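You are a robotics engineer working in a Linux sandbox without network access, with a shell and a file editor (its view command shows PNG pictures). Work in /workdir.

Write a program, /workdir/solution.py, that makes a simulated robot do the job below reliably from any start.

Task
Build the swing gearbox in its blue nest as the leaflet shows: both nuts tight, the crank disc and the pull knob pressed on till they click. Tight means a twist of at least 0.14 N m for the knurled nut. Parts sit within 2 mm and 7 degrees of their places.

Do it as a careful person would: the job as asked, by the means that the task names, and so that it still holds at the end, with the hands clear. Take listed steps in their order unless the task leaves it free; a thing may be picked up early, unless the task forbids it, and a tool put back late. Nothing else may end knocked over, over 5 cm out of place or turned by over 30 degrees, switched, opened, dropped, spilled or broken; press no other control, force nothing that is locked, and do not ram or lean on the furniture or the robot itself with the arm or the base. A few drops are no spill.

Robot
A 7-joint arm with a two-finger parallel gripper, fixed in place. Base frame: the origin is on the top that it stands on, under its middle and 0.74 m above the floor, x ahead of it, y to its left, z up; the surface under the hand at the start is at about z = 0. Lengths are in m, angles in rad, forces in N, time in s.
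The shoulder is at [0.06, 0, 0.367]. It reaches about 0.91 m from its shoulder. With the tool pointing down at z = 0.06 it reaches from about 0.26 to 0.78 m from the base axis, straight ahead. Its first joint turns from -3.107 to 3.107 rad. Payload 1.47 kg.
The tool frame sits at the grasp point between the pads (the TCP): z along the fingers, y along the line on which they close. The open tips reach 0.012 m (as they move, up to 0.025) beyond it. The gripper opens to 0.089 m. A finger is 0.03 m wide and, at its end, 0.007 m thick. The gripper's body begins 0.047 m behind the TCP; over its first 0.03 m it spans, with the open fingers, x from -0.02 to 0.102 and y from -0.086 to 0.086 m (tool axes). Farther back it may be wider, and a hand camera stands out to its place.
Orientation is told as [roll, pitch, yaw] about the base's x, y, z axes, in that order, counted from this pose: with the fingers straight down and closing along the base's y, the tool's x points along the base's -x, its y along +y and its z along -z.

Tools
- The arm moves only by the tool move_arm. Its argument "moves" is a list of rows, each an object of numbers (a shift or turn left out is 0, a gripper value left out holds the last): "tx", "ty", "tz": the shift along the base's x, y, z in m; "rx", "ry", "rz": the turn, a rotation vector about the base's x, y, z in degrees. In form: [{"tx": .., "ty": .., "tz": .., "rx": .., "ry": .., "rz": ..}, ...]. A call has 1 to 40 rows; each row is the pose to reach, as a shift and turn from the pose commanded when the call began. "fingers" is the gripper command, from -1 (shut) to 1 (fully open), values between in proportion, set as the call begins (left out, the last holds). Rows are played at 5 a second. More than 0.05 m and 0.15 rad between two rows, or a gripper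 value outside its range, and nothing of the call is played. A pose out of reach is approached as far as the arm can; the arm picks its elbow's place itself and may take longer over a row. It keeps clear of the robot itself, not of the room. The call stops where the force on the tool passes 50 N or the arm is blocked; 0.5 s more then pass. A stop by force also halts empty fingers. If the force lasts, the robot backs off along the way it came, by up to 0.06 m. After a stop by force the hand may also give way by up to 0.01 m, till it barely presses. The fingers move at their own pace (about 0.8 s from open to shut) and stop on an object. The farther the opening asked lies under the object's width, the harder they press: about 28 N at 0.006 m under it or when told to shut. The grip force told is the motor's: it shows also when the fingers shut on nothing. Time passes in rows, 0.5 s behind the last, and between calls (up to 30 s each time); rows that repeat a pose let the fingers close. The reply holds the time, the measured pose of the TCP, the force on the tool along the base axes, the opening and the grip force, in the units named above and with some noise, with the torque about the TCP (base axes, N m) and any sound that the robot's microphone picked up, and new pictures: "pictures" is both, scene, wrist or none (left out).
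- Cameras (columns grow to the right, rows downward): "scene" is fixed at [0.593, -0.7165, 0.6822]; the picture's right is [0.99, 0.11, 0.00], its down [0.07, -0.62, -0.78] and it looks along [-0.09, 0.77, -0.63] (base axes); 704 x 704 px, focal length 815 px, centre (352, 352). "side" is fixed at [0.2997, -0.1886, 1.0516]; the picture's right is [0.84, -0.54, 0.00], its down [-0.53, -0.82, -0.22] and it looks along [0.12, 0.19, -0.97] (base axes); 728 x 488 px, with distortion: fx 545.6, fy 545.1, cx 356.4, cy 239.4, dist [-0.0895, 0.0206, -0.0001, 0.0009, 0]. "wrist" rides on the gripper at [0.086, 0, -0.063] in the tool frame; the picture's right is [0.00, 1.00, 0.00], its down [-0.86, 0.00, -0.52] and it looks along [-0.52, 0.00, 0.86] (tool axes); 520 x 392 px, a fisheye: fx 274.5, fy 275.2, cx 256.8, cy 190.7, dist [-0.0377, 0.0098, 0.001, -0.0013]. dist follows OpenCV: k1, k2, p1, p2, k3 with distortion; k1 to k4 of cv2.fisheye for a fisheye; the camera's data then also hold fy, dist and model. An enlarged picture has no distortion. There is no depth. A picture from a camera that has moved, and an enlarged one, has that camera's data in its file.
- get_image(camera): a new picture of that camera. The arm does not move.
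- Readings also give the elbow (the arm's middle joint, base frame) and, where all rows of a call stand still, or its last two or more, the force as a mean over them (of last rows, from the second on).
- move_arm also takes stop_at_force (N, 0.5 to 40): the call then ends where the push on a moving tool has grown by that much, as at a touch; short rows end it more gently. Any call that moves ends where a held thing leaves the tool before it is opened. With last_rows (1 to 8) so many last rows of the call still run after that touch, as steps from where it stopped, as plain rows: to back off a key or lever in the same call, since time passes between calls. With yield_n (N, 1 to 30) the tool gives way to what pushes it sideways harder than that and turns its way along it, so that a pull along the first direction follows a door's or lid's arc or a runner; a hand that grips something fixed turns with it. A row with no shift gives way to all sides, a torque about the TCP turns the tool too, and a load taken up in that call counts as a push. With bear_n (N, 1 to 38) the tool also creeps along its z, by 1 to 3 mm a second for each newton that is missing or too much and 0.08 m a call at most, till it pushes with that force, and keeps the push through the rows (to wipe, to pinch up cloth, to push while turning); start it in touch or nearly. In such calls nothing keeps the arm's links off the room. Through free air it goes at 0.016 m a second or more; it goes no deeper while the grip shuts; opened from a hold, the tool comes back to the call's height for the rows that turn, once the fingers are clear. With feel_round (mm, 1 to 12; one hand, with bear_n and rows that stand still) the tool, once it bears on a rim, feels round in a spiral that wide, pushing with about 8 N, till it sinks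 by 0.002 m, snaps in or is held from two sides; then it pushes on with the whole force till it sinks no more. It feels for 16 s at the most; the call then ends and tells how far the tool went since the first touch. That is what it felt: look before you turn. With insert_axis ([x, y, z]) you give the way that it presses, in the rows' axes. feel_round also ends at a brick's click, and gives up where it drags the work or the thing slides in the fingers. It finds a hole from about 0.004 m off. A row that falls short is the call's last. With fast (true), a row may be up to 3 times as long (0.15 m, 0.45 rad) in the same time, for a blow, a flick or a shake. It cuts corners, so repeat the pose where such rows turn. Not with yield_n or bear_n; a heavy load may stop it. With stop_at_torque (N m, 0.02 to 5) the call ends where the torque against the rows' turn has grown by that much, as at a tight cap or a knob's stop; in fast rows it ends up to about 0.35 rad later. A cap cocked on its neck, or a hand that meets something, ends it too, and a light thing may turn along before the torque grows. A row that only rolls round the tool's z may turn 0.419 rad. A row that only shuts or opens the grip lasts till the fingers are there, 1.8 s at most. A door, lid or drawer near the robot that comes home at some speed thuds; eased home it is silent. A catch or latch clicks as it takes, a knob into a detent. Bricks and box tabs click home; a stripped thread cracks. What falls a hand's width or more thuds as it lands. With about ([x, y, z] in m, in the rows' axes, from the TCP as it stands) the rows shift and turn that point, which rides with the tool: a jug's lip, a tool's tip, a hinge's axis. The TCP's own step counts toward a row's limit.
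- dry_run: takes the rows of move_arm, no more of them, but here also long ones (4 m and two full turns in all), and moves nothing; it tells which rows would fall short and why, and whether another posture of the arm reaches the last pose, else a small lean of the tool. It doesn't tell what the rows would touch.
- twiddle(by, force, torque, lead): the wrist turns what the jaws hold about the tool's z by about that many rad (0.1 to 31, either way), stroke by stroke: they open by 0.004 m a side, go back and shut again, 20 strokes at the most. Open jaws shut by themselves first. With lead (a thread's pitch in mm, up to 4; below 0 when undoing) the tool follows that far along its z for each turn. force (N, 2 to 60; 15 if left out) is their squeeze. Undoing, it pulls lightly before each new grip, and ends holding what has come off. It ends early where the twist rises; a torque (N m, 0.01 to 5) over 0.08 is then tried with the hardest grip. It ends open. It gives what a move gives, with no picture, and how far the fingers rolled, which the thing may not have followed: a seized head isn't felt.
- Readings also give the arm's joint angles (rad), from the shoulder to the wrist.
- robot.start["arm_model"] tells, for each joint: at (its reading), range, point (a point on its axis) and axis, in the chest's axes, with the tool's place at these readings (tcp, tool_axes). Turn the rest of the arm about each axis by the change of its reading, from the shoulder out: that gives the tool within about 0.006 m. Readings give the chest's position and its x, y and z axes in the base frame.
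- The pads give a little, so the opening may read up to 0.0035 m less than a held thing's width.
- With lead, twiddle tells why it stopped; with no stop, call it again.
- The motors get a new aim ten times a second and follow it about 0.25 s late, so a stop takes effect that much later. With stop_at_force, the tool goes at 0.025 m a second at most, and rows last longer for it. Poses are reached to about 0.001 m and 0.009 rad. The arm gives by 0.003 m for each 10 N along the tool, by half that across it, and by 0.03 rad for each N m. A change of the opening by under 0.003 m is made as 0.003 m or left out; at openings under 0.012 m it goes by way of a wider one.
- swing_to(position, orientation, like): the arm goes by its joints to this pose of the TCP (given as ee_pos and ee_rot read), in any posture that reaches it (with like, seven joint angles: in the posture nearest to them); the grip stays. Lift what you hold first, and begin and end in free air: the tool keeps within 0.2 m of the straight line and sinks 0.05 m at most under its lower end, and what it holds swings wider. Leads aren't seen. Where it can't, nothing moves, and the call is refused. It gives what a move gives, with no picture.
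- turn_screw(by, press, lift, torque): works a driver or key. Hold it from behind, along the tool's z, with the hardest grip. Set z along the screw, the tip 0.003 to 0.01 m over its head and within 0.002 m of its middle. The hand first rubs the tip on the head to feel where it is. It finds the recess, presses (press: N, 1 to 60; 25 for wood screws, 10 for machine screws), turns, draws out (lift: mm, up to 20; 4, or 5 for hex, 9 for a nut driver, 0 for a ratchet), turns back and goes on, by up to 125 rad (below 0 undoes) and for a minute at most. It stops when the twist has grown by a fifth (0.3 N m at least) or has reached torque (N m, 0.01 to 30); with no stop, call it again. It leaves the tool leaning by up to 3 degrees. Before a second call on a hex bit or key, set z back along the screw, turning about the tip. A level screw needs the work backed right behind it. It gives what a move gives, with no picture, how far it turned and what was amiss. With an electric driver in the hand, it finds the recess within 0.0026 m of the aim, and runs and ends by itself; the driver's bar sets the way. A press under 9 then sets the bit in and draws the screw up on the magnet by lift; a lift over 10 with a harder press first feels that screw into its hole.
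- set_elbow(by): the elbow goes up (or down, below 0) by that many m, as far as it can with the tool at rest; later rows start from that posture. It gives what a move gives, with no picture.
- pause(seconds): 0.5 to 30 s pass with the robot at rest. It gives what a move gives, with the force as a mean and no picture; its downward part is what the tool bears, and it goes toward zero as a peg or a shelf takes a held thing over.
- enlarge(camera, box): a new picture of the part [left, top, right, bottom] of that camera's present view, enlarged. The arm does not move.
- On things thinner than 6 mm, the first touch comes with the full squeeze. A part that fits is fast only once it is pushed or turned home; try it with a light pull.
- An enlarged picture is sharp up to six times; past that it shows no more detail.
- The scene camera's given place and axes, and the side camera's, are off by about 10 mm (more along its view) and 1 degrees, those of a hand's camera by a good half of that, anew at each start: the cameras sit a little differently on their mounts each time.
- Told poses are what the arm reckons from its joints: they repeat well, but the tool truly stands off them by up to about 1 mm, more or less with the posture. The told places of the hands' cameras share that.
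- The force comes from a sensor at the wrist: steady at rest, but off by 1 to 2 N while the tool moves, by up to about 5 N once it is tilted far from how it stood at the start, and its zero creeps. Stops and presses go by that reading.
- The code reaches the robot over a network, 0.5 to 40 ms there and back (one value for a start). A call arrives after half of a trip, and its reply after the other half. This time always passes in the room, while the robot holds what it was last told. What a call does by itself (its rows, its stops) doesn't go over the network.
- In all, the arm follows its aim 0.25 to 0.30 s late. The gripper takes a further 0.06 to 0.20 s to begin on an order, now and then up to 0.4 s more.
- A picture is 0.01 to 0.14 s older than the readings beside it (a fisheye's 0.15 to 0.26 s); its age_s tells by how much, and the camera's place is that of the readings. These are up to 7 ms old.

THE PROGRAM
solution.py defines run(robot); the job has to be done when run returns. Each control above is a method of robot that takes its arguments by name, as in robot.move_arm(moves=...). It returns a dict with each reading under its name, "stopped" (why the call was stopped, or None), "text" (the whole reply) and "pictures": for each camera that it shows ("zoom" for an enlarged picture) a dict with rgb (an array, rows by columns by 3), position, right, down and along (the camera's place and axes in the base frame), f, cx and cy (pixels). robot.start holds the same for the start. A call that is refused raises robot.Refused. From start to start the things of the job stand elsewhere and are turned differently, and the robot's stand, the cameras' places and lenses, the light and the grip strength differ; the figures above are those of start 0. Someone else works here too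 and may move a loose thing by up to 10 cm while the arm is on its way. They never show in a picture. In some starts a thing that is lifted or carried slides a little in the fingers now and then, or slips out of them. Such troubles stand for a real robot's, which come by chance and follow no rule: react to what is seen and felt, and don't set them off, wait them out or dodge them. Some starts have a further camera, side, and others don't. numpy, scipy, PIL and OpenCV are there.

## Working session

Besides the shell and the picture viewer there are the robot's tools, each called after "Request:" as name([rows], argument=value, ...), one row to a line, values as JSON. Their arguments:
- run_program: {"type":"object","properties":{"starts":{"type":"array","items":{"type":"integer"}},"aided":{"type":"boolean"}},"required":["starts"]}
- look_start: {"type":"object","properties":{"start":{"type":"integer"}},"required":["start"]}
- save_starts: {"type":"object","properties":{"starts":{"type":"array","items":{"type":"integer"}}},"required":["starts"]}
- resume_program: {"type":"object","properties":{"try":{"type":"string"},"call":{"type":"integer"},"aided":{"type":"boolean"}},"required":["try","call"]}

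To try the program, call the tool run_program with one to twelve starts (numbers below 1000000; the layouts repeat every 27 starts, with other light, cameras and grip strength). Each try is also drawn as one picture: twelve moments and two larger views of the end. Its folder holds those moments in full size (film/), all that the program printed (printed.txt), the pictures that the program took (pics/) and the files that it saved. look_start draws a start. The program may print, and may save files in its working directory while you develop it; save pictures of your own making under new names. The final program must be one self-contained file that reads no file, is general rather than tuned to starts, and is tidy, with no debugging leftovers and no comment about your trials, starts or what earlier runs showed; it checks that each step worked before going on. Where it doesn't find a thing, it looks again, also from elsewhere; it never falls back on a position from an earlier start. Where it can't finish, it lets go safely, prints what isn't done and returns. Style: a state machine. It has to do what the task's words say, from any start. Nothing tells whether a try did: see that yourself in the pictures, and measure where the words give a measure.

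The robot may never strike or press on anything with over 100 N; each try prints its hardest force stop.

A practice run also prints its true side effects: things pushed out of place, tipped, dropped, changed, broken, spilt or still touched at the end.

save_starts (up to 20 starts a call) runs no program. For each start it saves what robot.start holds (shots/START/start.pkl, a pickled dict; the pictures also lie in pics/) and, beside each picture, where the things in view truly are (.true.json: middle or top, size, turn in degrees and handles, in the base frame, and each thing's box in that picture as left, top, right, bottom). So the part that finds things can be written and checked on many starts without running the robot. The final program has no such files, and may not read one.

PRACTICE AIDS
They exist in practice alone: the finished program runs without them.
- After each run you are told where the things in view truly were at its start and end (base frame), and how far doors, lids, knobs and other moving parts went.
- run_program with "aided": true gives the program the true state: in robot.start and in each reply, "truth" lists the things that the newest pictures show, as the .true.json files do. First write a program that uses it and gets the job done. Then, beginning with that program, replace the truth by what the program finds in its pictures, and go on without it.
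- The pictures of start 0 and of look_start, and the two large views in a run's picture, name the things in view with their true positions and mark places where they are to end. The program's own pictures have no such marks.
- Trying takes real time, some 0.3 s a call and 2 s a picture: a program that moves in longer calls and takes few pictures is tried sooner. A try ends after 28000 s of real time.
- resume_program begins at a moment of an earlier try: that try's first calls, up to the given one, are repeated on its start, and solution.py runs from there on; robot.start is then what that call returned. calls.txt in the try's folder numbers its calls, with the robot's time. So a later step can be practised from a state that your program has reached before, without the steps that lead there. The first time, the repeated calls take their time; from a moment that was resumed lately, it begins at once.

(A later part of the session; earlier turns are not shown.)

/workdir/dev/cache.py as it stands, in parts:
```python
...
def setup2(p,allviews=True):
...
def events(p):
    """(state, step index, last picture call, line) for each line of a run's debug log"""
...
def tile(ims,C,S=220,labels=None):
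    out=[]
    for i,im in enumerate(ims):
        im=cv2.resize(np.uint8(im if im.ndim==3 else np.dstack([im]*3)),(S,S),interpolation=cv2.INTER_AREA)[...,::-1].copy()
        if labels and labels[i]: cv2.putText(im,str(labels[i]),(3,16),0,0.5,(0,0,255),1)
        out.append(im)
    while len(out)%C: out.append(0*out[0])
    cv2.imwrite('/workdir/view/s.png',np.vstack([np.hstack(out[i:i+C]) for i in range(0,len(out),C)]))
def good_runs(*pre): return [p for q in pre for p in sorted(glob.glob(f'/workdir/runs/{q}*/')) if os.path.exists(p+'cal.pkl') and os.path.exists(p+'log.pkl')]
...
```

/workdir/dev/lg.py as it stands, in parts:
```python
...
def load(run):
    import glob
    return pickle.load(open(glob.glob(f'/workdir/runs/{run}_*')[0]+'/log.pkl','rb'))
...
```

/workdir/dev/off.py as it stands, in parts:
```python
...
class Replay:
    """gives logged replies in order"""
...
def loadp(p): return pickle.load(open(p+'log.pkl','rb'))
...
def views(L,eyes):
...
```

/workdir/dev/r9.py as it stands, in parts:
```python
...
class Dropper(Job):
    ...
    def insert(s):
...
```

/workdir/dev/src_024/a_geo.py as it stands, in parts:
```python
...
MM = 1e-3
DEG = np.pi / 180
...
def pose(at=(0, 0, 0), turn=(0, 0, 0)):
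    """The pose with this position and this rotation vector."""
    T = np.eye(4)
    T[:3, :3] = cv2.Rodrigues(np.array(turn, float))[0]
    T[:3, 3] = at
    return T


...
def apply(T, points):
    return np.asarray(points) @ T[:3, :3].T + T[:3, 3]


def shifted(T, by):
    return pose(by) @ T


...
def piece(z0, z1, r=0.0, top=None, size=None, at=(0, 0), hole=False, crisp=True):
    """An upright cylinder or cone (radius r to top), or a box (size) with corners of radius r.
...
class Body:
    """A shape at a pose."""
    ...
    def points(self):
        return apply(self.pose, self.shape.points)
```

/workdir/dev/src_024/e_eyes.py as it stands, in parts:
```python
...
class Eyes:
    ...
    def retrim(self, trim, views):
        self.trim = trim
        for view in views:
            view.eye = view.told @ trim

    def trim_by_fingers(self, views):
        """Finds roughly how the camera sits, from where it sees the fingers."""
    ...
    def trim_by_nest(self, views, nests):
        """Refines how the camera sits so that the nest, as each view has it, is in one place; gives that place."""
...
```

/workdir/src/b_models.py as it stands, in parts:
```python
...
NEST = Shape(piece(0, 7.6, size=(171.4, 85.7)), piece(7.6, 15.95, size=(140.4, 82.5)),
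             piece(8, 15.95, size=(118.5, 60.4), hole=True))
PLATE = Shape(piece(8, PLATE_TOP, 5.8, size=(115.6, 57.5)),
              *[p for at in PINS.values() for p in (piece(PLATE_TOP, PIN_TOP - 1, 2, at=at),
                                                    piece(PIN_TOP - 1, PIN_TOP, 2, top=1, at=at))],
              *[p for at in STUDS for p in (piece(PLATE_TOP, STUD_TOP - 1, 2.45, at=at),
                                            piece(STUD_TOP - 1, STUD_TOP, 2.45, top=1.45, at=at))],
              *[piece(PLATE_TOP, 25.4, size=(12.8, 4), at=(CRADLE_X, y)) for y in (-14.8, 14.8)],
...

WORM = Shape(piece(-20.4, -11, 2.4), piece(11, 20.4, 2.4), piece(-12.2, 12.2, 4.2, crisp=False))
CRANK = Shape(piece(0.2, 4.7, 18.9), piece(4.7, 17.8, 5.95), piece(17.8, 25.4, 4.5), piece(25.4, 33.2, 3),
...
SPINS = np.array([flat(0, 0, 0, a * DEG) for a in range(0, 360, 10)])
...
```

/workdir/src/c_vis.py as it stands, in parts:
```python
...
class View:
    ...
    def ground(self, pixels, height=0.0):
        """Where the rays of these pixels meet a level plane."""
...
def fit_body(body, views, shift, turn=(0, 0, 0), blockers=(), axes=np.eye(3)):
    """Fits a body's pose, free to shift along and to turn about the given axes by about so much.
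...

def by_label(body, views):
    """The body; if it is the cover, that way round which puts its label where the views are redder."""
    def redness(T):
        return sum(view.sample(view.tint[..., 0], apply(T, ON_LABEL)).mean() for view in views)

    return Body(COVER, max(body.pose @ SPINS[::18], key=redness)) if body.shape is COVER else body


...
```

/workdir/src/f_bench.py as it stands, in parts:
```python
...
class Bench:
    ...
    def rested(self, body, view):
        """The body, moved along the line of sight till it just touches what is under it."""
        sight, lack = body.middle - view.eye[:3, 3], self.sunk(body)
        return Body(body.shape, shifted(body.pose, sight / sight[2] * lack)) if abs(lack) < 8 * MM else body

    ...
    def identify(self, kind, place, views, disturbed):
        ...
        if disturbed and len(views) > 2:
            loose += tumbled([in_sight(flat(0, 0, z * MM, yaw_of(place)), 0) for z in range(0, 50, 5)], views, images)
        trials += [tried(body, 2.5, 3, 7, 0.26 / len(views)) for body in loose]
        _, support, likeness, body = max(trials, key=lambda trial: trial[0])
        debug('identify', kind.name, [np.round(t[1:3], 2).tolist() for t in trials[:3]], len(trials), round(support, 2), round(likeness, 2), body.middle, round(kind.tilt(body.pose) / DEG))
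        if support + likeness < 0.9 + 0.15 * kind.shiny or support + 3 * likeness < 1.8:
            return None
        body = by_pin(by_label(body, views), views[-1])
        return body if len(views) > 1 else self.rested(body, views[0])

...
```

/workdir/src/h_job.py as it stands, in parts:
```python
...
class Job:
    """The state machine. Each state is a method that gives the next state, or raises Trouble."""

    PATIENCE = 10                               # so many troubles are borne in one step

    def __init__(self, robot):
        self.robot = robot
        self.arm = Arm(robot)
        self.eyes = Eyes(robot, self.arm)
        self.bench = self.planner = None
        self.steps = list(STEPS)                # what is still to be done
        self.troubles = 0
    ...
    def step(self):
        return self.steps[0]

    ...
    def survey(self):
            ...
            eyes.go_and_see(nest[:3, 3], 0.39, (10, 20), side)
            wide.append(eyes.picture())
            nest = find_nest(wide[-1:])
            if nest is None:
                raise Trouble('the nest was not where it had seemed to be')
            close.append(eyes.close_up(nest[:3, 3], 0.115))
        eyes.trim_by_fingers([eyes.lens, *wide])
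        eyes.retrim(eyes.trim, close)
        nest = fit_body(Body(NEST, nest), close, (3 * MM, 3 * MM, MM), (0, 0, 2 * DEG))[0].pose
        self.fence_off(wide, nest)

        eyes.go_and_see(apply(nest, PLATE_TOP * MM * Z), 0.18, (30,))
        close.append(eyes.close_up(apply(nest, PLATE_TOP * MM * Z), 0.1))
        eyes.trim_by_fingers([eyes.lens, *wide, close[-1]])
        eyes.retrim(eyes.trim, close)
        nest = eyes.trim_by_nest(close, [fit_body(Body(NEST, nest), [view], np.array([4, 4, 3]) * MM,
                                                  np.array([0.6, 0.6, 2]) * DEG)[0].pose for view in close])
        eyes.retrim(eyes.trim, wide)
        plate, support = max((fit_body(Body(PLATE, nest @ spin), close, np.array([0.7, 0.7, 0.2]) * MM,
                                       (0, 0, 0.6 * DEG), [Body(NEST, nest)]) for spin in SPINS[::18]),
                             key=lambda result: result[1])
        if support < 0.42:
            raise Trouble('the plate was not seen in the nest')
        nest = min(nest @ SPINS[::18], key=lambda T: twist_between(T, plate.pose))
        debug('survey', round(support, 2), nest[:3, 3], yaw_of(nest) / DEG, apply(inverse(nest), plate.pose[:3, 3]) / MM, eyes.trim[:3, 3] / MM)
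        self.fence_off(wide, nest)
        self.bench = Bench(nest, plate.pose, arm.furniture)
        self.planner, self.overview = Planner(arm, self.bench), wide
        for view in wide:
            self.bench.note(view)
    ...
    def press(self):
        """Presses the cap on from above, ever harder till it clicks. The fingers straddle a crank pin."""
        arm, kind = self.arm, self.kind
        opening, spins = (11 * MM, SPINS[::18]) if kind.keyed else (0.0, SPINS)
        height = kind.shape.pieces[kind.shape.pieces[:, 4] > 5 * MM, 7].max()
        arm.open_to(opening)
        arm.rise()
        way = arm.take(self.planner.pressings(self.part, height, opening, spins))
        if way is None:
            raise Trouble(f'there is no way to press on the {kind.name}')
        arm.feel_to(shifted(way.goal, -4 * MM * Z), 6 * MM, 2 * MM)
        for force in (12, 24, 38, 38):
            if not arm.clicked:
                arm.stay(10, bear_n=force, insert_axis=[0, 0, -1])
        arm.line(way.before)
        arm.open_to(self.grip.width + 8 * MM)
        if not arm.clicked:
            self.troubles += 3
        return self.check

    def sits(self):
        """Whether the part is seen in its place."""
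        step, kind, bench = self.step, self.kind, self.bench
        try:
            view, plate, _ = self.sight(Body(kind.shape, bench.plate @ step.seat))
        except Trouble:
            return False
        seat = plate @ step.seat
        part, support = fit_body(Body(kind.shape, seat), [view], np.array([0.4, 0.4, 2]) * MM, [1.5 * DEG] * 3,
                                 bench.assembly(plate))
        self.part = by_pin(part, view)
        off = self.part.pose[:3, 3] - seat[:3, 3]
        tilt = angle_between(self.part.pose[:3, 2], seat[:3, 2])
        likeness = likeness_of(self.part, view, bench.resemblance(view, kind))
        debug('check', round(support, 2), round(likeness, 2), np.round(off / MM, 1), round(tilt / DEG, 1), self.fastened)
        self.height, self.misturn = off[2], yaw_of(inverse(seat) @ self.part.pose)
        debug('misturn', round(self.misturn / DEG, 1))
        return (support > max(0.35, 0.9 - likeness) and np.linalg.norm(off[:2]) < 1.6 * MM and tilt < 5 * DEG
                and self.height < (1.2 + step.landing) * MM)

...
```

View /workdir/view/s.png

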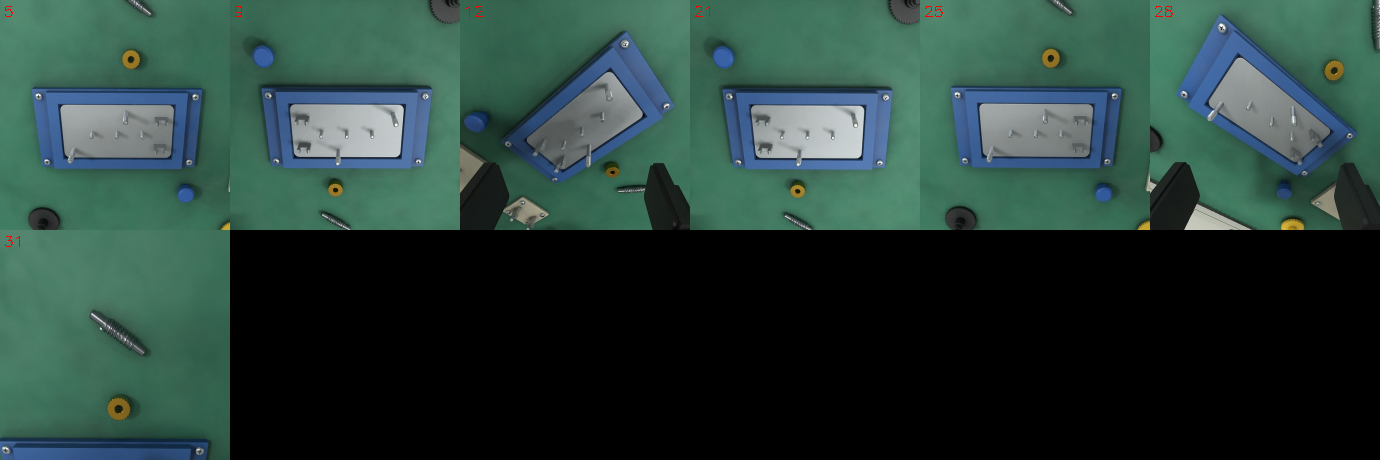

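```bash
cd /workdir && cat > dev/t_sv2.py <<'E'
import dev.off as O
from dev.cache import *
O.debug=lambda *a:None
fb=O.fit_body
for name in sys.argv[1:]:
  for p in good_runs(name):
    trim,nest,plate,leaf=pickle.load(open(p+'cal.pkl','rb')); out=[]
    def spy(body,views,*a,**k):
        b,s=fb(body,views,*a,**k)
        if body.shape is NEST or body.shape is PLATE: out.append(f"{'N' if body.shape is NEST else 'P'} {s:.2f} {np.round((b.pose-nest)[:3,3]/MM).astype(int)}")
        return b,s
    O.fit_body=spy
    L=loadp(p); j=Job(Replay(L)); st=j.start
    try:
        while st!=j.begin_step: st=st()
    except Exception as e: out.append(repr(e)[:30])
    print(p[-9:],*out,np.round((j.eyes.trim-trim)[:3,3]/MM,1))
E
./py -m dev.t_sv2 025
```

```text
start297/ N 0.51 [-2 -2  1] N 0.74 [2 2 1] N 0.68 [-2 -2  0] N 0.65 [-1  0  0] P 0.36 [0 0 0] P 0.65 [0 0 0] [0. 0. 0.]
start298/ N 0.53 [0 4 1] N 0.76 [1 3 1] N 0.73 [-1 -2  0] N 0.66 [-1 -1  0] P 0.37 [0 0 0] P 0.67 [0 0 0] [0. 0. 0.]
start299/ N 0.56 [ 2 -2  1] N 0.73 [ 2 -1  0] N 0.69 [-2  1  0] N 0.64 [-1  0  0] P 0.36 [0 0 0] P 0.62 [0 0 0] [0. 0. 0.]
start301/ N 0.50 [ 1 -2  1] N 0.59 [ 2 -1  0] N 0.59 [-2  1  0] N 0.58 [-1  0  0] P 0.31 [0 0 0] P 0.55 [0 0 0] [0. 0. 0.]
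start302/ N 0.53 [3 2 1] N 0.77 [1 2 0] N 0.75 [-2 -2  0] N 0.70 [ 0 -1  0] P 0.38 [0 0 0] P 0.68 [0 0 0] [0. 0. 0.]
start306/ N 0.45 [1 0 1] N 0.64 [ 2 -1  0] N 0.64 [-2  1  0] N 0.60 [0 1 0] P 0.35 [0 0 0] P 0.61 [0 0 0] [0. 0. 0.]
start309/ N 0.44 [ 3 -6  2] N 0.52 [ 3 -8  2] N 0.72 [-3 -4  2] N 0.70 [-3 -1  2] P 0.22 [-1 -6  1] P 0.35 [ 0 -6  1] Trouble('the plate was not see [-0.3  1.2 -1.9]
start311/ N 0.69 [1 0 0] N 0.71 [ 0 -1  0] N 0.68 [0 1 0] N 0.64 [0 1 0] P 0.36 [0 0 0] P 0.64 [0 0 0] [0. 0. 0.]
start313/ N 0.50 [-1  2  1] N 0.75 [-1  2  0] N 0.72 [ 0 -3  0] N 0.63 [ 0 -1  0] P 0.36 [0 0 0] P 0.69 [0 0 0] [0. 0. 0.]
start314/ N 0.58 [3 0 0] N 0.79 [1 0 0] N 0.70 [-1  1  0] N 0.67 [0 0 0] P 0.35 [0 0 0] P 0.65 [0 0 0] [0. 0. 0.]
start315/ N 0.54 [1 1 1] N 0.68 [1 1 0] N 0.61 [-1 -1  0] N 0.63 [-1  0  0] P 0.34 [0 0 0] P 0.61 [0 0 0] [0. 0. 0.]
start319/ N 0.56 [0 2 0] N 0.71 [1 2 0] N 0.66 [-1 -2  0] N 0.61 [0 0 0] P 0.36 [0 0 0] P 0.64 [0 0 0] [0. 0. 0.]
```

```bash
cd /workdir && cat > /tmp/e.py <<'E'
import sys
sys.path.insert(0,'dev'); from sub import sub
sub('b_models.py',[("piece(-20.4, -11, 2.4), piece(11, 20.4, 2.4)","piece(-21, -11, 2.4), piece(11, 21, 2.4)")])
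sub('f_bench.py',[
("""        return body if len(views) > 1 else self.rested(body, views[0])""",
"""        if len(views) == 1:
            return self.rested(body, views[0])
        return Body(body.shape, shifted(body.pose, Z * max(0.0, -body.points[:, 2].min())))"""),
])
sub('c_vis.py',[
("def by_label(",'''def fit_best(shape, guesses, *how):
    """The best of the fits that begin at these poses."""
    return max((fit_body(Body(shape, guess), *how) for guess in guesses), key=lambda result: result[1])


def by_label(''')])
sub('h_job.py',[
("PATIENCE = 10 ","PATIENCE = 20 "),
("""        nest = fit_body(Body(NEST, nest), close, (3 * MM, 3 * MM, MM), (0, 0, 2 * DEG))[0].pose
""","""        nudges = np.array([pose(apply(spin, 5 * MM * X)) for spin in SPINS[::9]])
        nest = fit_best(NEST, nest @ nudges, close, (3 * MM, 3 * MM, MM), (0, 0, 2 * DEG))[0].pose
"""),
("""        nest = eyes.trim_by_nest(close, [fit_body(Body(NEST, nest), [view], np.array([4, 4, 3]) * MM,
                                                  np.array([0.6, 0.6, 2]) * DEG)[0].pose for view in close])
""","""        nest = eyes.trim_by_nest(close, [fit_best(NEST, nest @ nudges, [view], np.array([4, 4, 3]) * MM,
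                                                  np.array([0.6, 0.6, 2]) * DEG)[0].pose for view in close])
"""),
("""        plate, support = max((fit_body(Body(PLATE, nest @ spin), close, np.array([0.7, 0.7, 0.2]) * MM,
                                       (0, 0, 0.6 * DEG), [Body(NEST, nest)]) for spin in SPINS[::18]),
                             key=lambda result: result[1])
        if support < 0.42:""","""        plate, support = fit_best(PLATE, nest @ SPINS[::18], close, np.array([0.7, 0.7, 0.2]) * MM, (0, 0, 0.6 * DEG),
                                  [Body(NEST, nest)])
        if support < 0.42:"""),
("""np.linalg.norm(off[:2]) < 1.6 * MM and tilt < 5 * DEG
                and self.height < (1.2 + step.landing) * MM)""","""np.linalg.norm(off[:2]) < 2 * MM and tilt < 6.5 * DEG
                and self.height < (step.landing + min(step.slack - 0.4, 2.5)) * MM)"""),
("""        if not arm.clicked:
            self.troubles += 3
""","""        self.troubles = 0 if arm.clicked else self.troubles + 5
"""),
])
E
python3 /tmp/e.py && ./py -m dev.t_sv2 025_start309 025_start301 025_start306; sed -i 's/^WHICH = .*/WHICH = [(0, 1, 2, 3, 4), (0, 1, 2, 3, 4), (1, 2, 3, 4), (2, 3, 4), (3, 4)]/' dev/r9.py; ./build.sh r9
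```

```text
start309/ N 0.49 [3 6 2] N 0.43 [-3 -6  2] N 0.44 [ 3 -6  2] N 0.44 [ 3 -6  2] AssertionError((11, 'pause', ' [ 0.2  0.6 -1.4]
start301/ N 0.50 [ 1 -2  1] N 0.50 [ 1 -2  1] N 0.46 [-2  1  0] N 0.49 [ 2 -3  0] N 0.60 [ 2 -1  0] N 0.60 [ 2 -1  0] N 0.59 [ 2 -1  0] N 0.59 [ 2 -1  0] N 0.59 [-2  1  0] N 0.60 [-2  1  0] N 0.59 [-2  1  0] N 0.59 [-2  1  0] N 0.58 [-1  0  0] N 0.58 [-1  0  0] N 0.59 [-1  0  0] N 0.58 [-1  0  0] P 0.31 [0 0 0] P 0.55 [0 0 0] [-0.  0. -0.]
start306/ N 0.44 [0 0 0] N 0.44 [0 0 0] N 0.45 [ 2  0 -2] N 0.45 [1 0 1] N 0.64 [ 2 -1  0] N 0.65 [ 2 -1  0] N 0.64 [ 2 -1  0] N 0.64 [ 2 -1  0] N 0.64 [-2  1  0] N 0.64 [-2  1  0] N 0.64 [-2  1  0] N 0.64 [-2  1  0] N 0.60 [0 1 0] N 0.60 [0 1 0] N 0.60 [0 1 0] N 0.60 [0 1 0] P 0.35 [0 0 0] P 0.61 [0 0 0] [-0. -0.  0.]
2007 solution.py
```

```bash
cd /workdir && cat > /tmp/t.py <<'E'
from dev.cache import *
p=R('025_start309'); j,V=setup2(p); nest=j.bench.nest.pose
W=[V(4),V(8)]; C=[V(5),V(9),V(12)]
j.eyes.trim_by_fingers([j.eyes.lens,*W,C[-1]]); j.eyes.retrim(j.eyes.trim,C)
for r in (5,8):
  nudges = np.array([pose(apply(spin, r * MM * X)) for spin in SPINS[::9]])
  for d in [(3,6,2),(3,-6,2),(-3,-6,2),(-8,-8,0)]:
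    out=[fit_best(NEST,shifted(nest,np.array(d)*MM)@nudges,[v],np.array([4,4,3])*MM,np.array([.6,.6,2])*DEG) for v in C]
    print(r,d,[(round(float(s),2),np.round((b.pose-nest)[:3,3]/MM).astype(int).tolist()) for b,s in out])
E
./py /tmp/t.py
```

```text
5 (3, 6, 2) [(0.77, [3, 5, 2]), (0.73, [-3, -4, 2]), (0.7, [-3, -1, 2])]
5 (3, -6, 2) [(0.77, [3, 5, 2]), (0.73, [-3, -4, 2]), (0.71, [-3, -1, 2])]
5 (-3, -6, 2) [(0.76, [3, 5, 2]), (0.72, [-3, -4, 2]), (0.7, [-3, -1, 2])]
5 (-8, -8, 0) [(0.75, [3, 5, 2]), (0.72, [-3, -4, 2]), (0.7, [-3, -1, 2])]
8 (3, 6, 2) [(0.77, [3, 5, 2]), (0.73, [-3, -4, 2]), (0.7, [-3, -1, 2])]
8 (3, -6, 2) [(0.77, [3, 5, 2]), (0.73, [-3, -4, 2]), (0.7, [-3, -1, 2])]
8 (-3, -6, 2) [(0.77, [3, 5, 2]), (0.73, [-3, -4, 2]), (0.7, [-3, -1, 2])]
8 (-8, -8, 0) [(0.75, [3, 5, 2]), (0.73, [-3, -4, 2]), (0.7, [-3, -1, 2])]
```

Request:
run_program(starts=[324,325,326,329,330,333,336,338,340,342,345,350], aided=true)

```text
start 324: the program ran to its end; ended at 727 s after 438 calls; force stops 0; side effects: none; picture: runs/026_start324/film.png
truly, at the start (base frame, m): crank gear middle [0.134, 0.306, 0.017], turned 113.0 degrees; idler gear middle [0.558, 0.048, 0.01], turned -163.0 degrees; worm gear middle [0.378, 0.227, 0.018], turned -152.0 degrees; steel worm middle [0.496, -0.132, 0.004], turned 13.0 degrees; gearbox cover middle [0.619, -0.117, 0.014], turned 134.0 degrees; knurled nut middle [0.6, -0.188, 0.006], turned 2.0 degrees; knurled nut middle [0.758, -0.168, 0.006], turned 60.0 degrees; crank disc middle [0.452, -0.078, 0.009], turned -66.0 degrees; pull knob middle [0.516, -0.295, 0.01], turned -53.0 degrees; gearbox leaflet middle [0.584, 0.261, 0.133], turned -34.0 degrees; gearbox plate middle [0.443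, 0.03, 0.028], turned -39.0 degrees
truly, at the end (base frame, m): crank gear middle [0.463, 0.014, 0.031], turned -121.0 degrees; idler gear middle [0.443, 0.03, 0.024], turned -51.0 degrees; worm gear middle [0.422, 0.047, 0.033], turned -105.0 degrees; steel worm middle [0.408, 0.058, 0.028], turned -39.0 degrees; gearbox cover middle [0.443, 0.03, 0.028], turned -39.0 degrees; knurled nut middle [0.6, -0.188, 0.006], turned 2.0 degrees; knurled nut middle [0.758, -0.168, 0.006], turned 60.0 degrees; crank disc middle [0.452, -0.078, 0.009], turned -66.0 degrees; pull knob middle [0.516, -0.295, 0.01], turned -53.0 degrees; gearbox plate middle [0.443, 0.03, 0.028], turned -39.0 degrees; gearbox leaflet middle [0.584, 0.261, 0.133], turned -34.0 degrees
DROP black crank gear [24.  0.] [([37, -21, 24], 118)]
insert: the black crank gear slipped out of the fingers
DROP yellow idler gear [ 17. -25.] [([47, -53, 11], 150)]
insert: the yellow idler gear slipped out of the fingers
set_down: stopped on the way: the held thing left the tool; the commanded pose is now the measured one
DROP white gear [2. 2.] [([-23, 36, 24], 131)]
insert: the white gear slipped out of the fingers
check: the white gear does not sit in its place
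DROP cover [ 2. 12.] [([1, 20, 38], 19)]
insert: the cover slipped out of the fingers
The gearbox is built.

start 325: the program ran to its end; ended at 292 s after 207 calls; force stops 0; side effects: none; picture: runs/026_start325/film.png
truly, at the start (base frame, m): crank gear middle [0.006, 0.28, 0.017], turned -156.0 degrees; idler gear middle [0.212, 0.413, 0.01], turned -90.0 degrees; worm gear middle [0.338, 0.385, 0.018], turned 177.0 degrees; steel worm middle [0.105, 0.277, 0.004], turned -55.0 degrees; gearbox cover middle [0.543, 0.289, 0.014], turned -12.0 degrees; knurled nut middle [0.512, 0.212, 0.006], turned -75.0 degrees; knurled nut middle [0.4, 0.349, 0.006], turned 173.0 degrees; crank disc middle [0.665, 0.364, 0.009], turned 142.0 degrees; pull knob middle [0.603, 0.093, 0.01], turned -132.0 degrees; gearbox leaflet middle [0.388, 0.534, 0.133], turned -7.0 degrees; gearbox plate middle [0.356, 0.257, 0.028], turned -7.0 degrees
truly, at the end (base frame, m): crank gear middle [0.382, 0.253, 0.031], turned 86.0 degrees; idler gear middle [0.357, 0.256, 0.024], turned 163.0 degrees; worm gear middle [0.331, 0.259, 0.032], turned 92.0 degrees; steel worm middle [0.312, 0.261, 0.028], turned 173.0 degrees; gearbox cover middle [0.356, 0.257, 0.028], turned -6.0 degrees; knurled nut middle [0.512, 0.212, 0.006], turned -75.0 degrees; knurled nut middle [0.4, 0.349, 0.006], turned 173.0 degrees; crank disc middle [0.665, 0.364, 0.009], turned 142.0 degrees; pull knob middle [0.603, 0.093, 0.01], turned -132.0 degrees; gearbox plate middle [0.357, 0.256, 0.028], turned -7.0 degrees; gearbox leaflet middle [0.388, 0.534, 0.133], turned -7.0 degrees
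DROP yellow idler gear [-1.  1.] [([-6, 9, 31], 63)]
insert: the yellow idler gear slipped out of the fingers
check: the yellow idler gear does not sit in its place
DROP white gear [ -3. -37.] [([43, -87, 15], 61)]
insert: the white gear slipped out of the fingers
DROP cover [-7. -6.] [([-1, 1, 28], 0)]
insert: the cover slipped out of the fingers
The gearbox is built.

start 326: the program ran to its end; ended at 608 s after 375 calls; force stops 0; side effects: none; picture: runs/026_start326/film.png
truly, at the start (base frame, m): crank gear middle [0.636, 0.154, 0.017], turned 46.0 degrees; idler gear middle [0.72, 0.429, 0.01], turned -169.0 degrees; worm gear middle [0.747, 0.22, 0.018], turned 160.0 degrees; steel worm middle [0.401, 0.185, 0.004], turned -51.0 degrees; gearbox cover middle [0.434, 0.004, 0.014], turned 175.0 degrees; knurled nut middle [0.287, 0.161, 0.006], turned -69.0 degrees; knurled nut middle [0.391, 0.226, 0.006], turned 146.0 degrees; crank disc middle [0.566, 0.066, 0.009], turned -136.0 degrees; pull knob middle [0.329, 0.2, 0.01], turned -53.0 degrees; gearbox leaflet middle [0.674, -0.069, 0.133], turned -136.0 degrees
truly, at the end (base frame, m): crank gear middle [0.493, 0.135, 0.031], turned -44.0 degrees; idler gear middle [0.51, 0.154, 0.024], turned -115.0 degrees; worm gear middle [0.528, 0.173, 0.032], turned -74.0 degrees; steel worm middle [0.542, 0.187, 0.028], turned -134.0 degrees; gearbox cover middle [0.51, 0.154, 0.028], turned -134.0 degrees; knurled nut middle [0.287, 0.161, 0.006], turned -69.0 degrees; knurled nut middle [0.391, 0.226, 0.006], turned 146.0 degrees; crank disc middle [0.566, 0.066, 0.009], turned -136.0 degrees; pull knob middle [0.329, 0.2, 0.01], turned -53.0 degrees; gearbox plate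 middle [0.511, 0.154, 0.028], turned -134.0 degrees; gearbox leaflet middle [0.674, -0.069, 0.133], turned -136.0 degrees
DROP steel worm [1. 3.] [([-45, 1, 28], 150)]
insert: the steel worm slipped out of the fingers
DROP black crank gear [-11.  23.] [([16, 10, 25], 119)]
insert: the black crank gear slipped out of the fingers
DROP yellow idler gear [-2. -1.] [([-1, -11, 31], 63)]
insert: the yellow idler gear slipped out of the fingers
check: the yellow idler gear does not sit in its place
approach: the yellow idler gear is no longer where it was
grasp: the fingers did not get down round the yellow idler gear
DROP white gear [21. -2.] [([-60, 123, 15], 61)]
insert: the white gear slipped out of the fingers
DROP cover [  0. -29.] [([20, 23, 38], 23)]
insert: the cover slipped out of the fingers
The gearbox is built.

start 329: the program ran to its end; ended at 617 s after 408 calls; force stops 0; side effects: none; picture: runs/026_start329/film.png
truly, at the start (base frame, m): crank gear middle [0.261, 0.353, 0.017], turned -74.0 degrees; idler gear middle [0.037, 0.308, 0.01], turned -168.0 degrees; worm gear middle [0.311, 0.15, 0.018], turned -65.0 degrees; steel worm middle [0.374, 0.076, 0.004], turned -164.0 degrees; gearbox cover middle [0.473, -0.127, 0.014], turned -99.0 degrees; knurled nut middle [0.542, -0.242, 0.006], turned -51.0 degrees; knurled nut middle [0.583, -0.168, 0.006], turned -11.0 degrees; crank disc middle [0.178, -0.114, 0.009], turned 141.0 degrees; pull knob middle [0.43, -0.257, 0.01], turned 130.0 degrees; gearbox leaflet middle [0.498, 0.169, 0.133], turned -49.0 degrees; gearbox plate middle [0.304, 0.019, 0.028], turned -51.0 degrees
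truly, at the end (base frame, m): crank gear middle [0.321, -0.001, 0.031], turned -75.0 degrees; idler gear middle [0.304, 0.02, 0.024], turned -53.0 degrees; worm gear middle [0.288, 0.039, 0.032], turned -40.0 degrees; steel worm middle [0.275, 0.054, 0.028], turned -50.0 degrees; gearbox cover middle [0.304, 0.019, 0.028], turned -51.0 degrees; knurled nut middle [0.542, -0.242, 0.006], turned -51.0 degrees; knurled nut middle [0.583, -0.168, 0.006], turned -11.0 degrees; crank disc middle [0.178, -0.114, 0.009], turned 141.0 degrees; pull knob middle [0.43, -0.257, 0.01], turned 130.0 degrees; gearbox plate middle [0.304, 0.019, 0.028], turned -51.0 degrees; gearbox leaflet middle [0.498, 0.169, 0.133], turned -49.0 degrees
DROP steel worm [-2. 13.] [([-56, 2, 19], 15)]
insert: the steel worm slipped out of the fingers
approach: the steel worm is no longer where it was
approach: the steel worm is no longer where it was
DROP black crank gear [-13.   1.] [([24, -48, 16], 148)]
insert: the black crank gear slipped out of the fingers
grasp: the fingers did not close on the black crank gear
grasp: the fingers did not close on the black crank gear
DROP yellow idler gear [1. 2.] [([-5, 14, 25], 29)]
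insert: the yellow idler gear slipped out of the fingers
check: the yellow idler gear does not sit in its place
DROP white gear [1. 0.] [([-25, 0, 32], 0)]
insert: the white gear slipped out of the fingers
carry: the cover slipped out of the fingers
DROP cover [-1.  1.] [([0, 0, 28], 0)]
insert: the cover slipped out of the fingers
The gearbox is built.

start 330: the program ran to its end; ended at 285 s after 213 calls; force stops 0; side effects: none; picture: runs/026_start330/film.png
truly, at the start (base frame, m): crank gear middle [0.242, 0.227, 0.017], turned -63.0 degrees; idler gear middle [0.132, 0.344, 0.01], turned 117.0 degrees; worm gear middle [0.221, 0.41, 0.018], turned -154.0 degrees; steel worm middle [0.369, -0.094, 0.004], turned 94.0 degrees; gearbox cover middle [0.43, -0.154, 0.014], turned 158.0 degrees; knurled nut middle [0.498, -0.094, 0.006], turned 132.0 degrees; knurled nut middle [0.318, -0.248, 0.006], turned -164.0 degrees; crank disc middle [0.399, -0.353, 0.009], turned 64.0 degrees; pull knob middle [0.391, -0.014, 0.01], turned -12.0 degrees; gearbox leaflet middle [0.476, 0.211, 0.133], turned -46.0 degrees; gearbox plate middle [0.267, 0.026, 0.028], turned -46.0 degrees
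truly, at the end (base frame, m): crank gear middle [0.286, 0.008, 0.031], turned -97.0 degrees; idler gear middle [0.267, 0.027, 0.024], turned 115.0 degrees; worm gear middle [0.25, 0.045, 0.032], turned -149.0 degrees; steel worm middle [0.237, 0.059, 0.028], turned -46.0 degrees; gearbox cover middle [0.267, 0.027, 0.028], turned -46.0 degrees; knurled nut middle [0.498, -0.094, 0.006], turned 132.0 degrees; knurled nut middle [0.318, -0.248, 0.006], turned -164.0 degrees; crank disc middle [0.399, -0.353, 0.009], turned 64.0 degrees; pull knob middle [0.391, -0.014, 0.01], turned -12.0 degrees; gearbox plate middle [0.268, 0.027, 0.028], turned -46.0 degrees; gearbox leaflet middle [0.476, 0.211, 0.133], turned -46.0 degrees
DROP white gear [-15. -22.] [([9, -87, 15], 61)]
insert: the white gear slipped out of the fingers
DROP cover [ -2. -18.] [([10, -17, 39], 10)]
insert: the cover slipped out of the fingers
The gearbox is built.

start 333: the program ran to its end; ended at 598 s after 409 calls; force stops 1, the hardest at 63 N; side effects: none; picture: runs/026_start333/film.png
truly, at the start (base frame, m): crank gear middle [0.404, -0.157, 0.017], turned 112.0 degrees; idler gear middle [0.407, -0.257, 0.01], turned -57.0 degrees; worm gear middle [0.317, 0.051, 0.018], turned 105.0 degrees; steel worm middle [0.481, -0.09, 0.004], turned 147.0 degrees; gearbox cover middle [0.378, -0.535, 0.014], turned 35.0 degrees; knurled nut middle [0.283, -0.222, 0.006], turned 131.0 degrees; knurled nut middle [0.221, -0.581, 0.006], turned -68.0 degrees; crank disc middle [0.316, -0.704, 0.009], turned -108.0 degrees; pull knob middle [0.282, -0.503, 0.01], turned -2.0 degrees; gearbox plate middle [0.288, -0.338, 0.028], turned -89.0 degrees
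truly, at the end (base frame, m): crank gear middle [0.288, -0.364, 0.031], turned 92.0 degrees; idler gear middle [0.287, -0.338, 0.024], turned -108.0 degrees; worm gear middle [0.287, -0.312, 0.032], turned 130.0 degrees; steel worm middle [0.286, -0.293, 0.028], turned 91.0 degrees; gearbox cover middle [0.288, -0.338, 0.028], turned -89.0 degrees; knurled nut middle [0.283, -0.222, 0.006], turned 131.0 degrees; knurled nut middle [0.221, -0.581, 0.006], turned -68.0 degrees; crank disc middle [0.316, -0.704, 0.009], turned -108.0 degrees; pull knob middle [0.282, -0.503, 0.01], turned -2.0 degrees; gearbox plate middle [0.288, -0.338, 0.028], turned -89.0 degrees; gearbox leaflet middle [0.569, -0.33, 0.133], turned -90.0 degrees
DROP white gear [1. 4.] [([-39, 4, 44], 23)]
insert: the white gear slipped out of the fingers
check: the white gear does not sit in its place
DROP cover [ 1. -9.] [([9, -5, 41], 13)]
insert: the cover slipped out of the fingers
check: stopped on the way: the force on the tool passed its limit at 63 N (the readings are from after the stop); the commanded pose is now the measured one
check: the cover does not sit in its place
look_round: the cover was not found
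look_round: the cover was not found
look_round: the cover was not found
The gearbox is built.

start 336: the program ran to its end; ended at 406 s after 295 calls; force stops 0; side effects: none; picture: runs/026_start336/film.png
truly, at the start (base frame, m): crank gear middle [0.381, -0.342, 0.017], turned -6.0 degrees; idler gear middle [0.395, -0.102, 0.01], turned 62.0 degrees; worm gear middle [0.366, 0.105, 0.018], turned -18.0 degrees; steel worm middle [0.14, -0.233, 0.004], turned 146.0 degrees; gearbox cover middle [0.026, -0.544, 0.014], turned -164.0 degrees; knurled nut middle [0.189, -0.234, 0.006], turned -77.0 degrees; knurled nut middle [0.318, -0.406, 0.006], turned 140.0 degrees; crank disc middle [0.04, -0.294, 0.009], turned -56.0 degrees; pull knob middle [0.334, -0.17, 0.01], turned -160.0 degrees; gearbox leaflet middle [0.541, -0.246, 0.133], turned -92.0 degrees; gearbox plate middle [0.261, -0.248, 0.028], turned -90.0 degrees
truly, at the end (base frame, m): crank gear middle [0.26, -0.273, 0.031], turned -32.0 degrees; idler gear middle [0.26, -0.247, 0.024], turned -65.0 degrees; worm gear middle [0.26, -0.221, 0.032], turned -162.0 degrees; steel worm middle [0.26, -0.202, 0.028], turned 90.0 degrees; gearbox cover middle [0.261, -0.248, 0.028], turned -90.0 degrees; knurled nut middle [0.189, -0.234, 0.006], turned -77.0 degrees; knurled nut middle [0.318, -0.406, 0.006], turned 140.0 degrees; crank disc middle [0.04, -0.294, 0.009], turned -56.0 degrees; pull knob middle [0.334, -0.17, 0.01], turned -160.0 degrees; gearbox plate middle [0.26, -0.247, 0.028], turned -90.0 degrees; gearbox leaflet middle [0.541, -0.246, 0.133], turned -92.0 degrees
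DROP steel worm [-3.  5.] [([-43, 4, 28], 143)]
insert: the steel worm slipped out of the fingers
check: the steel worm does not sit in its place
DROP black crank gear [1. 1.] [([26, 0, 31], 0)]
insert: the black crank gear slipped out of the fingers
DROP yellow idler gear [1. 7.] [([-7, 15, 25], 27)]
insert: the yellow idler gear slipped out of the fingers
check: the yellow idler gear does not sit in its place
DROP white gear [ 0. -1.] [([-26, -1, 32], 0)]
insert: the white gear slipped out of the fingers
DROP cover [10. -2.] [([4, 17, 38], 19)]
insert: the cover slipped out of the fingers
The gearbox is built.

start 338: the program ran to its end; ended at 652 s after 452 calls; force stops 0; side effects: none; picture: runs/026_start338/film.png
truly, at the start (base frame, m): crank gear middle [0.111, 0.349, 0.021], turned -122.0 degrees; idler gear middle [0.367, 0.361, 0.01], turned 24.0 degrees; worm gear middle [0.465, 0.364, 0.018], turned 38.0 degrees; steel worm middle [0.251, 0.347, 0.004], turned -87.0 degrees; gearbox cover middle [0.533, 0.159, 0.014], turned -60.0 degrees; knurled nut middle [0.613, 0.256, 0.006], turned -14.0 degrees; knurled nut middle [0.396, 0.057, 0.006], turned 146.0 degrees; crank disc middle [0.671, 0.002, 0.009], turned 115.0 degrees; pull knob middle [0.519, 0.303, 0.01], turned 34.0 degrees; gearbox leaflet middle [0.351, 0.522, 0.133], turned -5.0 degrees; gearbox plate middle [0.359, 0.237, 0.028], turned -5.0 degrees
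truly, at the end (base frame, m): crank gear middle [0.385, 0.235, 0.031], turned -151.0 degrees; idler gear middle [0.359, 0.238, 0.024], turned -18.0 degrees; worm gear middle [0.333, 0.24, 0.032], turned -28.0 degrees; steel worm middle [0.314, 0.242, 0.028], turned 175.0 degrees; gearbox cover middle [0.375, 0.352, 0.013], turned -10.0 degrees; knurled nut middle [0.613, 0.256, 0.006], turned -14.0 degrees; knurled nut middle [0.396, 0.057, 0.006], turned 146.0 degrees; crank disc middle [0.671, 0.002, 0.009], turned 115.0 degrees; pull knob middle [0.519, 0.303, 0.01], turned 34.0 degrees; gearbox plate middle [0.359, 0.238, 0.028], turned -5.0 degrees; gearbox leaflet middle [0.351, 0.522, 0.133], turned -5.0 degrees
DROP white gear [ 1. 19.] [([-29, 88, 15], 61)]
insert: the white gear slipped out of the fingers
DROP cover [-5. 31.] [([7, 116, 13], 179)]
insert: the cover slipped out of the fingers
look_round: the cover was not found
look_round: the cover was not found
look_round: the cover was not found
look_round: the cover was not found
look_round: the cover was not found
Not done: cover, knurled nut, knurled nut, pull knob, crank disc
END cover [([7, 116, 13], 179)]

start 340: the program ran to its end; ended at 580 s after 319 calls; force stops 0; side effects: none; picture: runs/026_start340/film.png
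truly, at the start (base frame, m): crank gear middle [0.246, 0.405, 0.017], turned -36.0 degrees; idler gear middle [0.168, 0.421, 0.01], turned 96.0 degrees; worm gear middle [0.067, 0.34, 0.024], turned 74.0 degrees; steel worm middle [0.336, 0.447, 0.004], turned -97.0 degrees; gearbox cover middle [0.658, 0.356, 0.014], turned -135.0 degrees; knurled nut middle [0.332, 0.4, 0.006], turned -91.0 degrees; knurled nut middle [0.367, 0.375, 0.006], turned 5.0 degrees; crank disc middle [0.37, 0.2, 0.009], turned -96.0 degrees; pull knob middle [0.472, 0.265, 0.01], turned 66.0 degrees; gearbox plate middle [0.334, 0.287, 0.028], turned -1.0 degrees
truly, at the end (base frame, m): crank gear middle [0.348, 0.229, 0.01], turned 49.0 degrees; idler gear middle [0.168, 0.421, 0.01], turned 96.0 degrees; worm gear middle [0.067, 0.34, 0.024], turned 74.0 degrees; steel worm middle [0.289, 0.288, 0.028], turned 0.0 degrees; gearbox cover middle [0.658, 0.356, 0.014], turned -135.0 degrees; knurled nut middle [0.332, 0.4, 0.006], turned -91.0 degrees; knurled nut middle [0.367, 0.375, 0.006], turned 5.0 degrees; crank disc middle [0.371, 0.199, 0.009], turned -98.0 degrees; pull knob middle [0.472, 0.265, 0.01], turned 66.0 degrees; gearbox plate middle [0.334, 0.287, 0.028], turned -1.0 degrees; gearbox leaflet middle [0.337, 0.566, 0.133], turned -1.0 degrees
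DROP steel worm [3. 1.] [([-45, 0, 28], 120)]
insert: the steel worm slipped out of the fingers
DROP black crank gear [-5. -4.] [([14, -59, 10], 118)]
insert: the black crank gear slipped out of the fingers
check: the black crank gear does not sit in its place
approach: there is no way to take the black crank gear
approach: there is no way to take the black crank gear
approach: there is no way to take the black crank gear
approach: there is no way to take the black crank gear
approach: there is no way to take the black crank gear
approach: there is no way to take the black crank gear
approach: there is no way to take the black crank gear
approach: there is no way to take the black crank gear
approach: there is no way to take the black crank gear
approach: there is no way to take the black crank gear
approach: there is no way to take the black crank gear
approach: there is no way to take the black crank gear
approach: there is no way to take the black crank gear
approach: there is no way to take the black crank gear
approach: there is no way to take the black crank gear
approach: there is no way to take the black crank gear
approach: there is no way to take the black crank gear
approach: there is no way to take the black crank gear
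Not done: black crank gear, yellow idler gear, white gear, cover, knurled nut, knurled nut, pull knob, crank disc
END black crank gear [([15, -58, 10], 118)]

start 342: the program ran to its end; ended at 364 s after 255 calls; force stops 0; side effects: none; picture: runs/026_start342/film.png
truly, at the start (base frame, m): crank gear middle [0.435, 0.009, 0.017], turned -45.0 degrees; idler gear middle [0.312, 0.116, 0.01], turned 82.0 degrees; worm gear middle [0.177, 0.208, 0.024], turned 40.0 degrees; steel worm middle [0.396, -0.163, 0.004], turned -121.0 degrees; gearbox cover middle [0.573, -0.209, 0.014], turned 92.0 degrees; knurled nut middle [0.43, -0.102, 0.006], turned 66.0 degrees; knurled nut middle [0.264, -0.178, 0.006], turned 72.0 degrees; crank disc middle [0.411, -0.282, 0.009], turned 14.0 degrees; pull knob middle [0.402, 0.075, 0.01], turned 15.0 degrees; gearbox plate middle [0.309, 0.011, 0.028], turned -49.0 degrees
truly, at the end (base frame, m): crank gear middle [0.326, -0.008, 0.031], turned -45.0 degrees; idler gear middle [0.309, 0.011, 0.024], turned 70.0 degrees; worm gear middle [0.292, 0.031, 0.032], turned 42.0 degrees; steel worm middle [0.279, 0.045, 0.028], turned -49.0 degrees; gearbox cover middle [0.309, 0.011, 0.028], turned -49.0 degrees; knurled nut middle [0.43, -0.102, 0.006], turned 66.0 degrees; knurled nut middle [0.264, -0.178, 0.006], turned 72.0 degrees; crank disc middle [0.411, -0.282, 0.009], turned 14.0 degrees; pull knob middle [0.402, 0.075, 0.01], turned 15.0 degrees; gearbox plate middle [0.309, 0.011, 0.028], turned -49.0 degrees; gearbox leaflet middle [0.514, 0.196, 0.133], turned -52.0 degrees
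DROP black crank gear [ -8. -21.] [([38, -16, 32], 4)]
insert: the black crank gear slipped out of the fingers
DROP yellow idler gear [ 3. 45.] [([-40, 39, 26], 0)]
insert: the yellow idler gear slipped out of the fingers
DROP white gear [ 8. 24.] [([-69, 69, 15], 61)]
insert: the white gear slipped out of the fingers
DROP cover [16. 16.] [([-1, 22, 37], 19)]
insert: the cover slipped out of the fingers
The gearbox is built.

start 345: the program ran to its end; ended at 1084 s after 673 calls; force stops 0; side effects: none; picture: runs/026_start345/film.png
truly, at the start (base frame, m): crank gear middle [0.509, 0.027, 0.017], turned -124.0 degrees; idler gear middle [0.178, 0.163, 0.01], turned 7.0 degrees; worm gear middle [0.377, 0.109, 0.024], turned -153.0 degrees; steel worm middle [0.296, 0.176, 0.01], turned -116.0 degrees; gearbox cover middle [0.574, -0.227, 0.014], turned -179.0 degrees; knurled nut middle [0.607, -0.112, 0.006], turned 14.0 degrees; knurled nut middle [0.631, -0.075, 0.006], turned 162.0 degrees; crank disc middle [0.561, -0.075, 0.009], turned -24.0 degrees; pull knob middle [0.561, -0.357, 0.01], turned 140.0 degrees; gearbox leaflet middle [0.642, 0.134, 0.133], turned -47.0 degrees; gearbox plate middle [0.448, -0.073, 0.028], turned -48.0 degrees
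truly, at the end (base frame, m): crank gear middle [0.466, -0.092, 0.031], turned -8.0 degrees; idler gear middle [0.448, -0.074, 0.024], turned 135.0 degrees; worm gear middle [0.43, -0.054, 0.032], turned 152.0 degrees; steel worm middle [0.418, -0.041, 0.028], turned -48.0 degrees; gearbox cover middle [0.454, -0.087, 0.04], turned -20.0 degrees; knurled nut middle [0.607, -0.112, 0.006], turned 14.0 degrees; knurled nut middle [0.631, -0.075, 0.006], turned 162.0 degrees; crank disc middle [0.561, -0.075, 0.009], turned -24.0 degrees; pull knob middle [0.561, -0.357, 0.01], turned 140.0 degrees; gearbox plate middle [0.448, -0.073, 0.028], turned -48.0 degrees; gearbox leaflet middle [0.642, 0.134, 0.133], turned -47.0 degrees
DROP steel worm [-19. -22.] [([-68, -83, 6], 49)]
insert: the steel worm slipped out of the fingers
DROP black crank gear [-12.  -1.] [([15, -49, 16], 145)]
insert: the black crank gear slipped out of the fingers
DROP yellow idler gear [ 10. -10.] [([26, 21, 31], 54)]
insert: the yellow idler gear slipped out of the fingers
approach: the white gear is no longer where it was
approach: the white gear is no longer where it was
approach: the white gear is no longer where it was
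DROP white gear [ -1. -16.] [([-11, 25, 30], 71)]
insert: the white gear slipped out of the fingers
DROP cover [-1. -7.] [([7, -3, 42], 6)]
insert: the cover slipped out of the fingers
check: the cover does not sit in its place
look_round: the cover was not found
look_round: the cover was not found
look_round: the cover was not found
look_round: the cover was not found
look_round: the cover was not found
Not done: cover, knurled nut, knurled nut, pull knob, crank disc
END cover [([14, -4, 41], 21)]

start 350: the program ran to its end; ended at 1085 s after 758 calls; force stops 0; side effects: none; picture: runs/026_start350/film.png
truly, at the start (base frame, m): crank gear middle [0.603, 0.43, 0.017], turned -143.0 degrees; idler gear middle [0.709, 0.153, 0.01], turned 111.0 degrees; worm gear middle [0.379, 0.085, 0.018], turned -154.0 degrees; steel worm middle [0.581, 0.073, 0.004], turned 155.0 degrees; gearbox cover middle [0.401, -0.109, 0.014], turned -149.0 degrees; knurled nut middle [0.329, -0.006, 0.006], turned -3.0 degrees; knurled nut middle [0.327, 0.057, 0.006], turned -126.0 degrees; crank disc middle [0.542, -0.039, 0.009], turned -74.0 degrees; pull knob middle [0.261, 0.054, 0.01], turned 171.0 degrees; gearbox plate middle [0.52, 0.138, 0.028], turned -136.0 degrees; gearbox leaflet middle [0.709, -0.066, 0.133], turned -138.0 degrees
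truly, at the end (base frame, m): crank gear middle [0.504, 0.117, 0.035], turned -159.0 degrees; idler gear middle [0.521, 0.137, 0.027], turned 162.0 degrees; worm gear middle [0.54, 0.154, 0.036], turned -164.0 degrees; steel worm middle [0.552, 0.169, 0.032], turned -135.0 degrees; gearbox cover middle [0.524, 0.136, 0.04], turned -133.0 degrees; knurled nut middle [0.329, -0.006, 0.006], turned -3.0 degrees; knurled nut middle [0.327, 0.057, 0.006], turned -126.0 degrees; crank disc middle [0.542, -0.039, 0.009], turned -74.0 degrees; pull knob middle [0.261, 0.054, 0.01], turned 171.0 degrees; gearbox plate middle [0.521, 0.136, 0.031], turned -134.0 degrees; gearbox leaflet middle [0.709, -0.066, 0.133], turned -138.0 degrees
DROP black crank gear [ -9. -17.] [([38, 7, 59], 21)]
insert: the black crank gear met something above its place
insert: the black crank gear met something above its place
insert: the black crank gear met something above its place
look_round: the black crank gear was not found
look_round: the black crank gear was not found
DROP yellow idler gear [-19. -41.] [([120, 20, 8], 0)]
insert: the yellow idler gear slipped out of the fingers
DROP white gear [24.  2.] [([-57, 102, 16], 0)]
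insert: the white gear slipped out of the fingers
DROP cover [ 3. -1.] [([-2, 5, 41], 31)]
insert: the cover slipped out of the fingers
check: the cover does not sit in its place
look_round: the cover was not found
look_round: the cover was not found
look_round: the cover was not found
look_round: the cover was not found
look_round: the cover was not found
Not done: cover, knurled nut, knurled nut, pull knob, crank disc
END cover [([0, 3, 38], 16)]
```

```bash
cd /workdir && grep -v "^  #\|^misturn\|^STATE\|^sight\|^held" runs/026_start345/debug.txt | sed -n '/STEP white/,/DROP/p' | cut -c1-120 | head -18; for r in 333 345 350; do echo $r; sed -n '/DROP cover/,$p' runs/026_start$r/debug.txt | grep "^identify" | sed 's/.*\]\] //' | head -7; done; cat > /tmp/t.py <<'E'
from dev.cache import *
ims=[];labs=[]
for r in ('333','345','350'):
    p=R('026_start'+r); j,V=setup2(p); on=False; n=0; calls=[]
    for state,done,call,line in events(p):
        if line.startswith('DROP cover'): on=True
        if on and re.match(r'#\d+ enlarge',line) and state=='find':
            v=V(call)
            if np.linalg.norm(v.ground(v.centre,0.03)-j.bench.plate[:3,3])<0.07 and n<3: ims.append(v.rgb); labs.append(f'{r} {call}'); n+=1
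    while n<3: ims.append(np.zeros((9,9,3))); labs.append(''); n+=1
p=R('026_start345'); j,V=setup2(p); n=0
for state,done,call,line in events(p):
    if done==3 and line.startswith('identify') and n<3: ims.append(V(call).rgb); labs.append(call); n+=1
tile(ims,6,220,labs)
E
./py /tmp/t.py
```

```text
STEP white gear
identify white gear [[0.47, 0.95], [0.47, 0.95]] 2 0.47 0.95 [0.378 0.109 0.024] 0
grip 0.009000000000000001 0 1.5 2.65 [ 0.353  0.233  0.002  2.695  0.003  0.214 -0.907]
identify white gear [[0.47, 0.31], [0.22, 0.18], [0.2, 0.15]] 58 0.47 0.31 [0.378 0.109 0.024] 0
TROUBLE the white gear is no longer where it was
identify white gear [[0.47, 0.9], [0.2, 0.59], [0.19, 0.65]] 63 0.47 0.9 [0.378 0.109 0.025] 0
grip 0.009000000000000001 0 1.5 2.64 [ 0.345  0.233  0.002  2.689  0.003  0.219 -0.565]
identify white gear [[0.45, 0.44], [0.17, 0.19], [0.16, 0.26]] 63 0.45 0.44 [0.378 0.109 0.024] 0
TROUBLE the white gear is no longer where it was
identify white gear [[0.47, 0.9], [0.2, 0.59], [0.19, 0.64]] 63 0.47 0.9 [0.378 0.109 0.025] 0
grip 0.009000000000000001 0 1.5 2.64 [ 0.346  0.234  0.002  2.69   0.003  0.216 -0.565]
identify white gear [[0.45, 0.43], [0.19, 0.21], [0.17, 0.25]] 63 0.45 0.43 [0.378 0.109 0.024] 0
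TROUBLE the white gear is no longer where it was
identify white gear [[0.47, 0.91], [0.2, 0.61], [0.2, 0.64]] 63 0.47 0.91 [0.378 0.109 0.025] 0
grip 0.009000000000000001 0 1.5 2.64 [ 0.34   0.235  0.002  2.686  0.004  0.22  -0.397]
identify white gear [[0.46, 0.47], [0.18, 0.25], [0.19, 0.36]] 63 0.46 0.47 [0.378 0.109 0.024] 0
DROP white gear [([-11, 25, 30], 71)]
333
9 0.91 0.0 [ 0.27  -0.355  0.037] 164
9 0.04 0.0 [ 0.316 -0.398  0.021] 18
9 0.32 0.48 [ 0.27  -0.355  0.039] 28
9 0.82 0.0 [ 0.27  -0.355  0.037] 164
9 0.04 0.0 [ 0.316 -0.398  0.023] 19
9 0.22 0.22 [ 0.27  -0.36   0.026] 27
9 0.91 0.0 [ 0.27  -0.355  0.037] 164
345
2 0.14 0.0 [ 0.117 -0.35   0.013] 0
350
2 0.2 0.0 [0.227 0.452 0.013] 0
```

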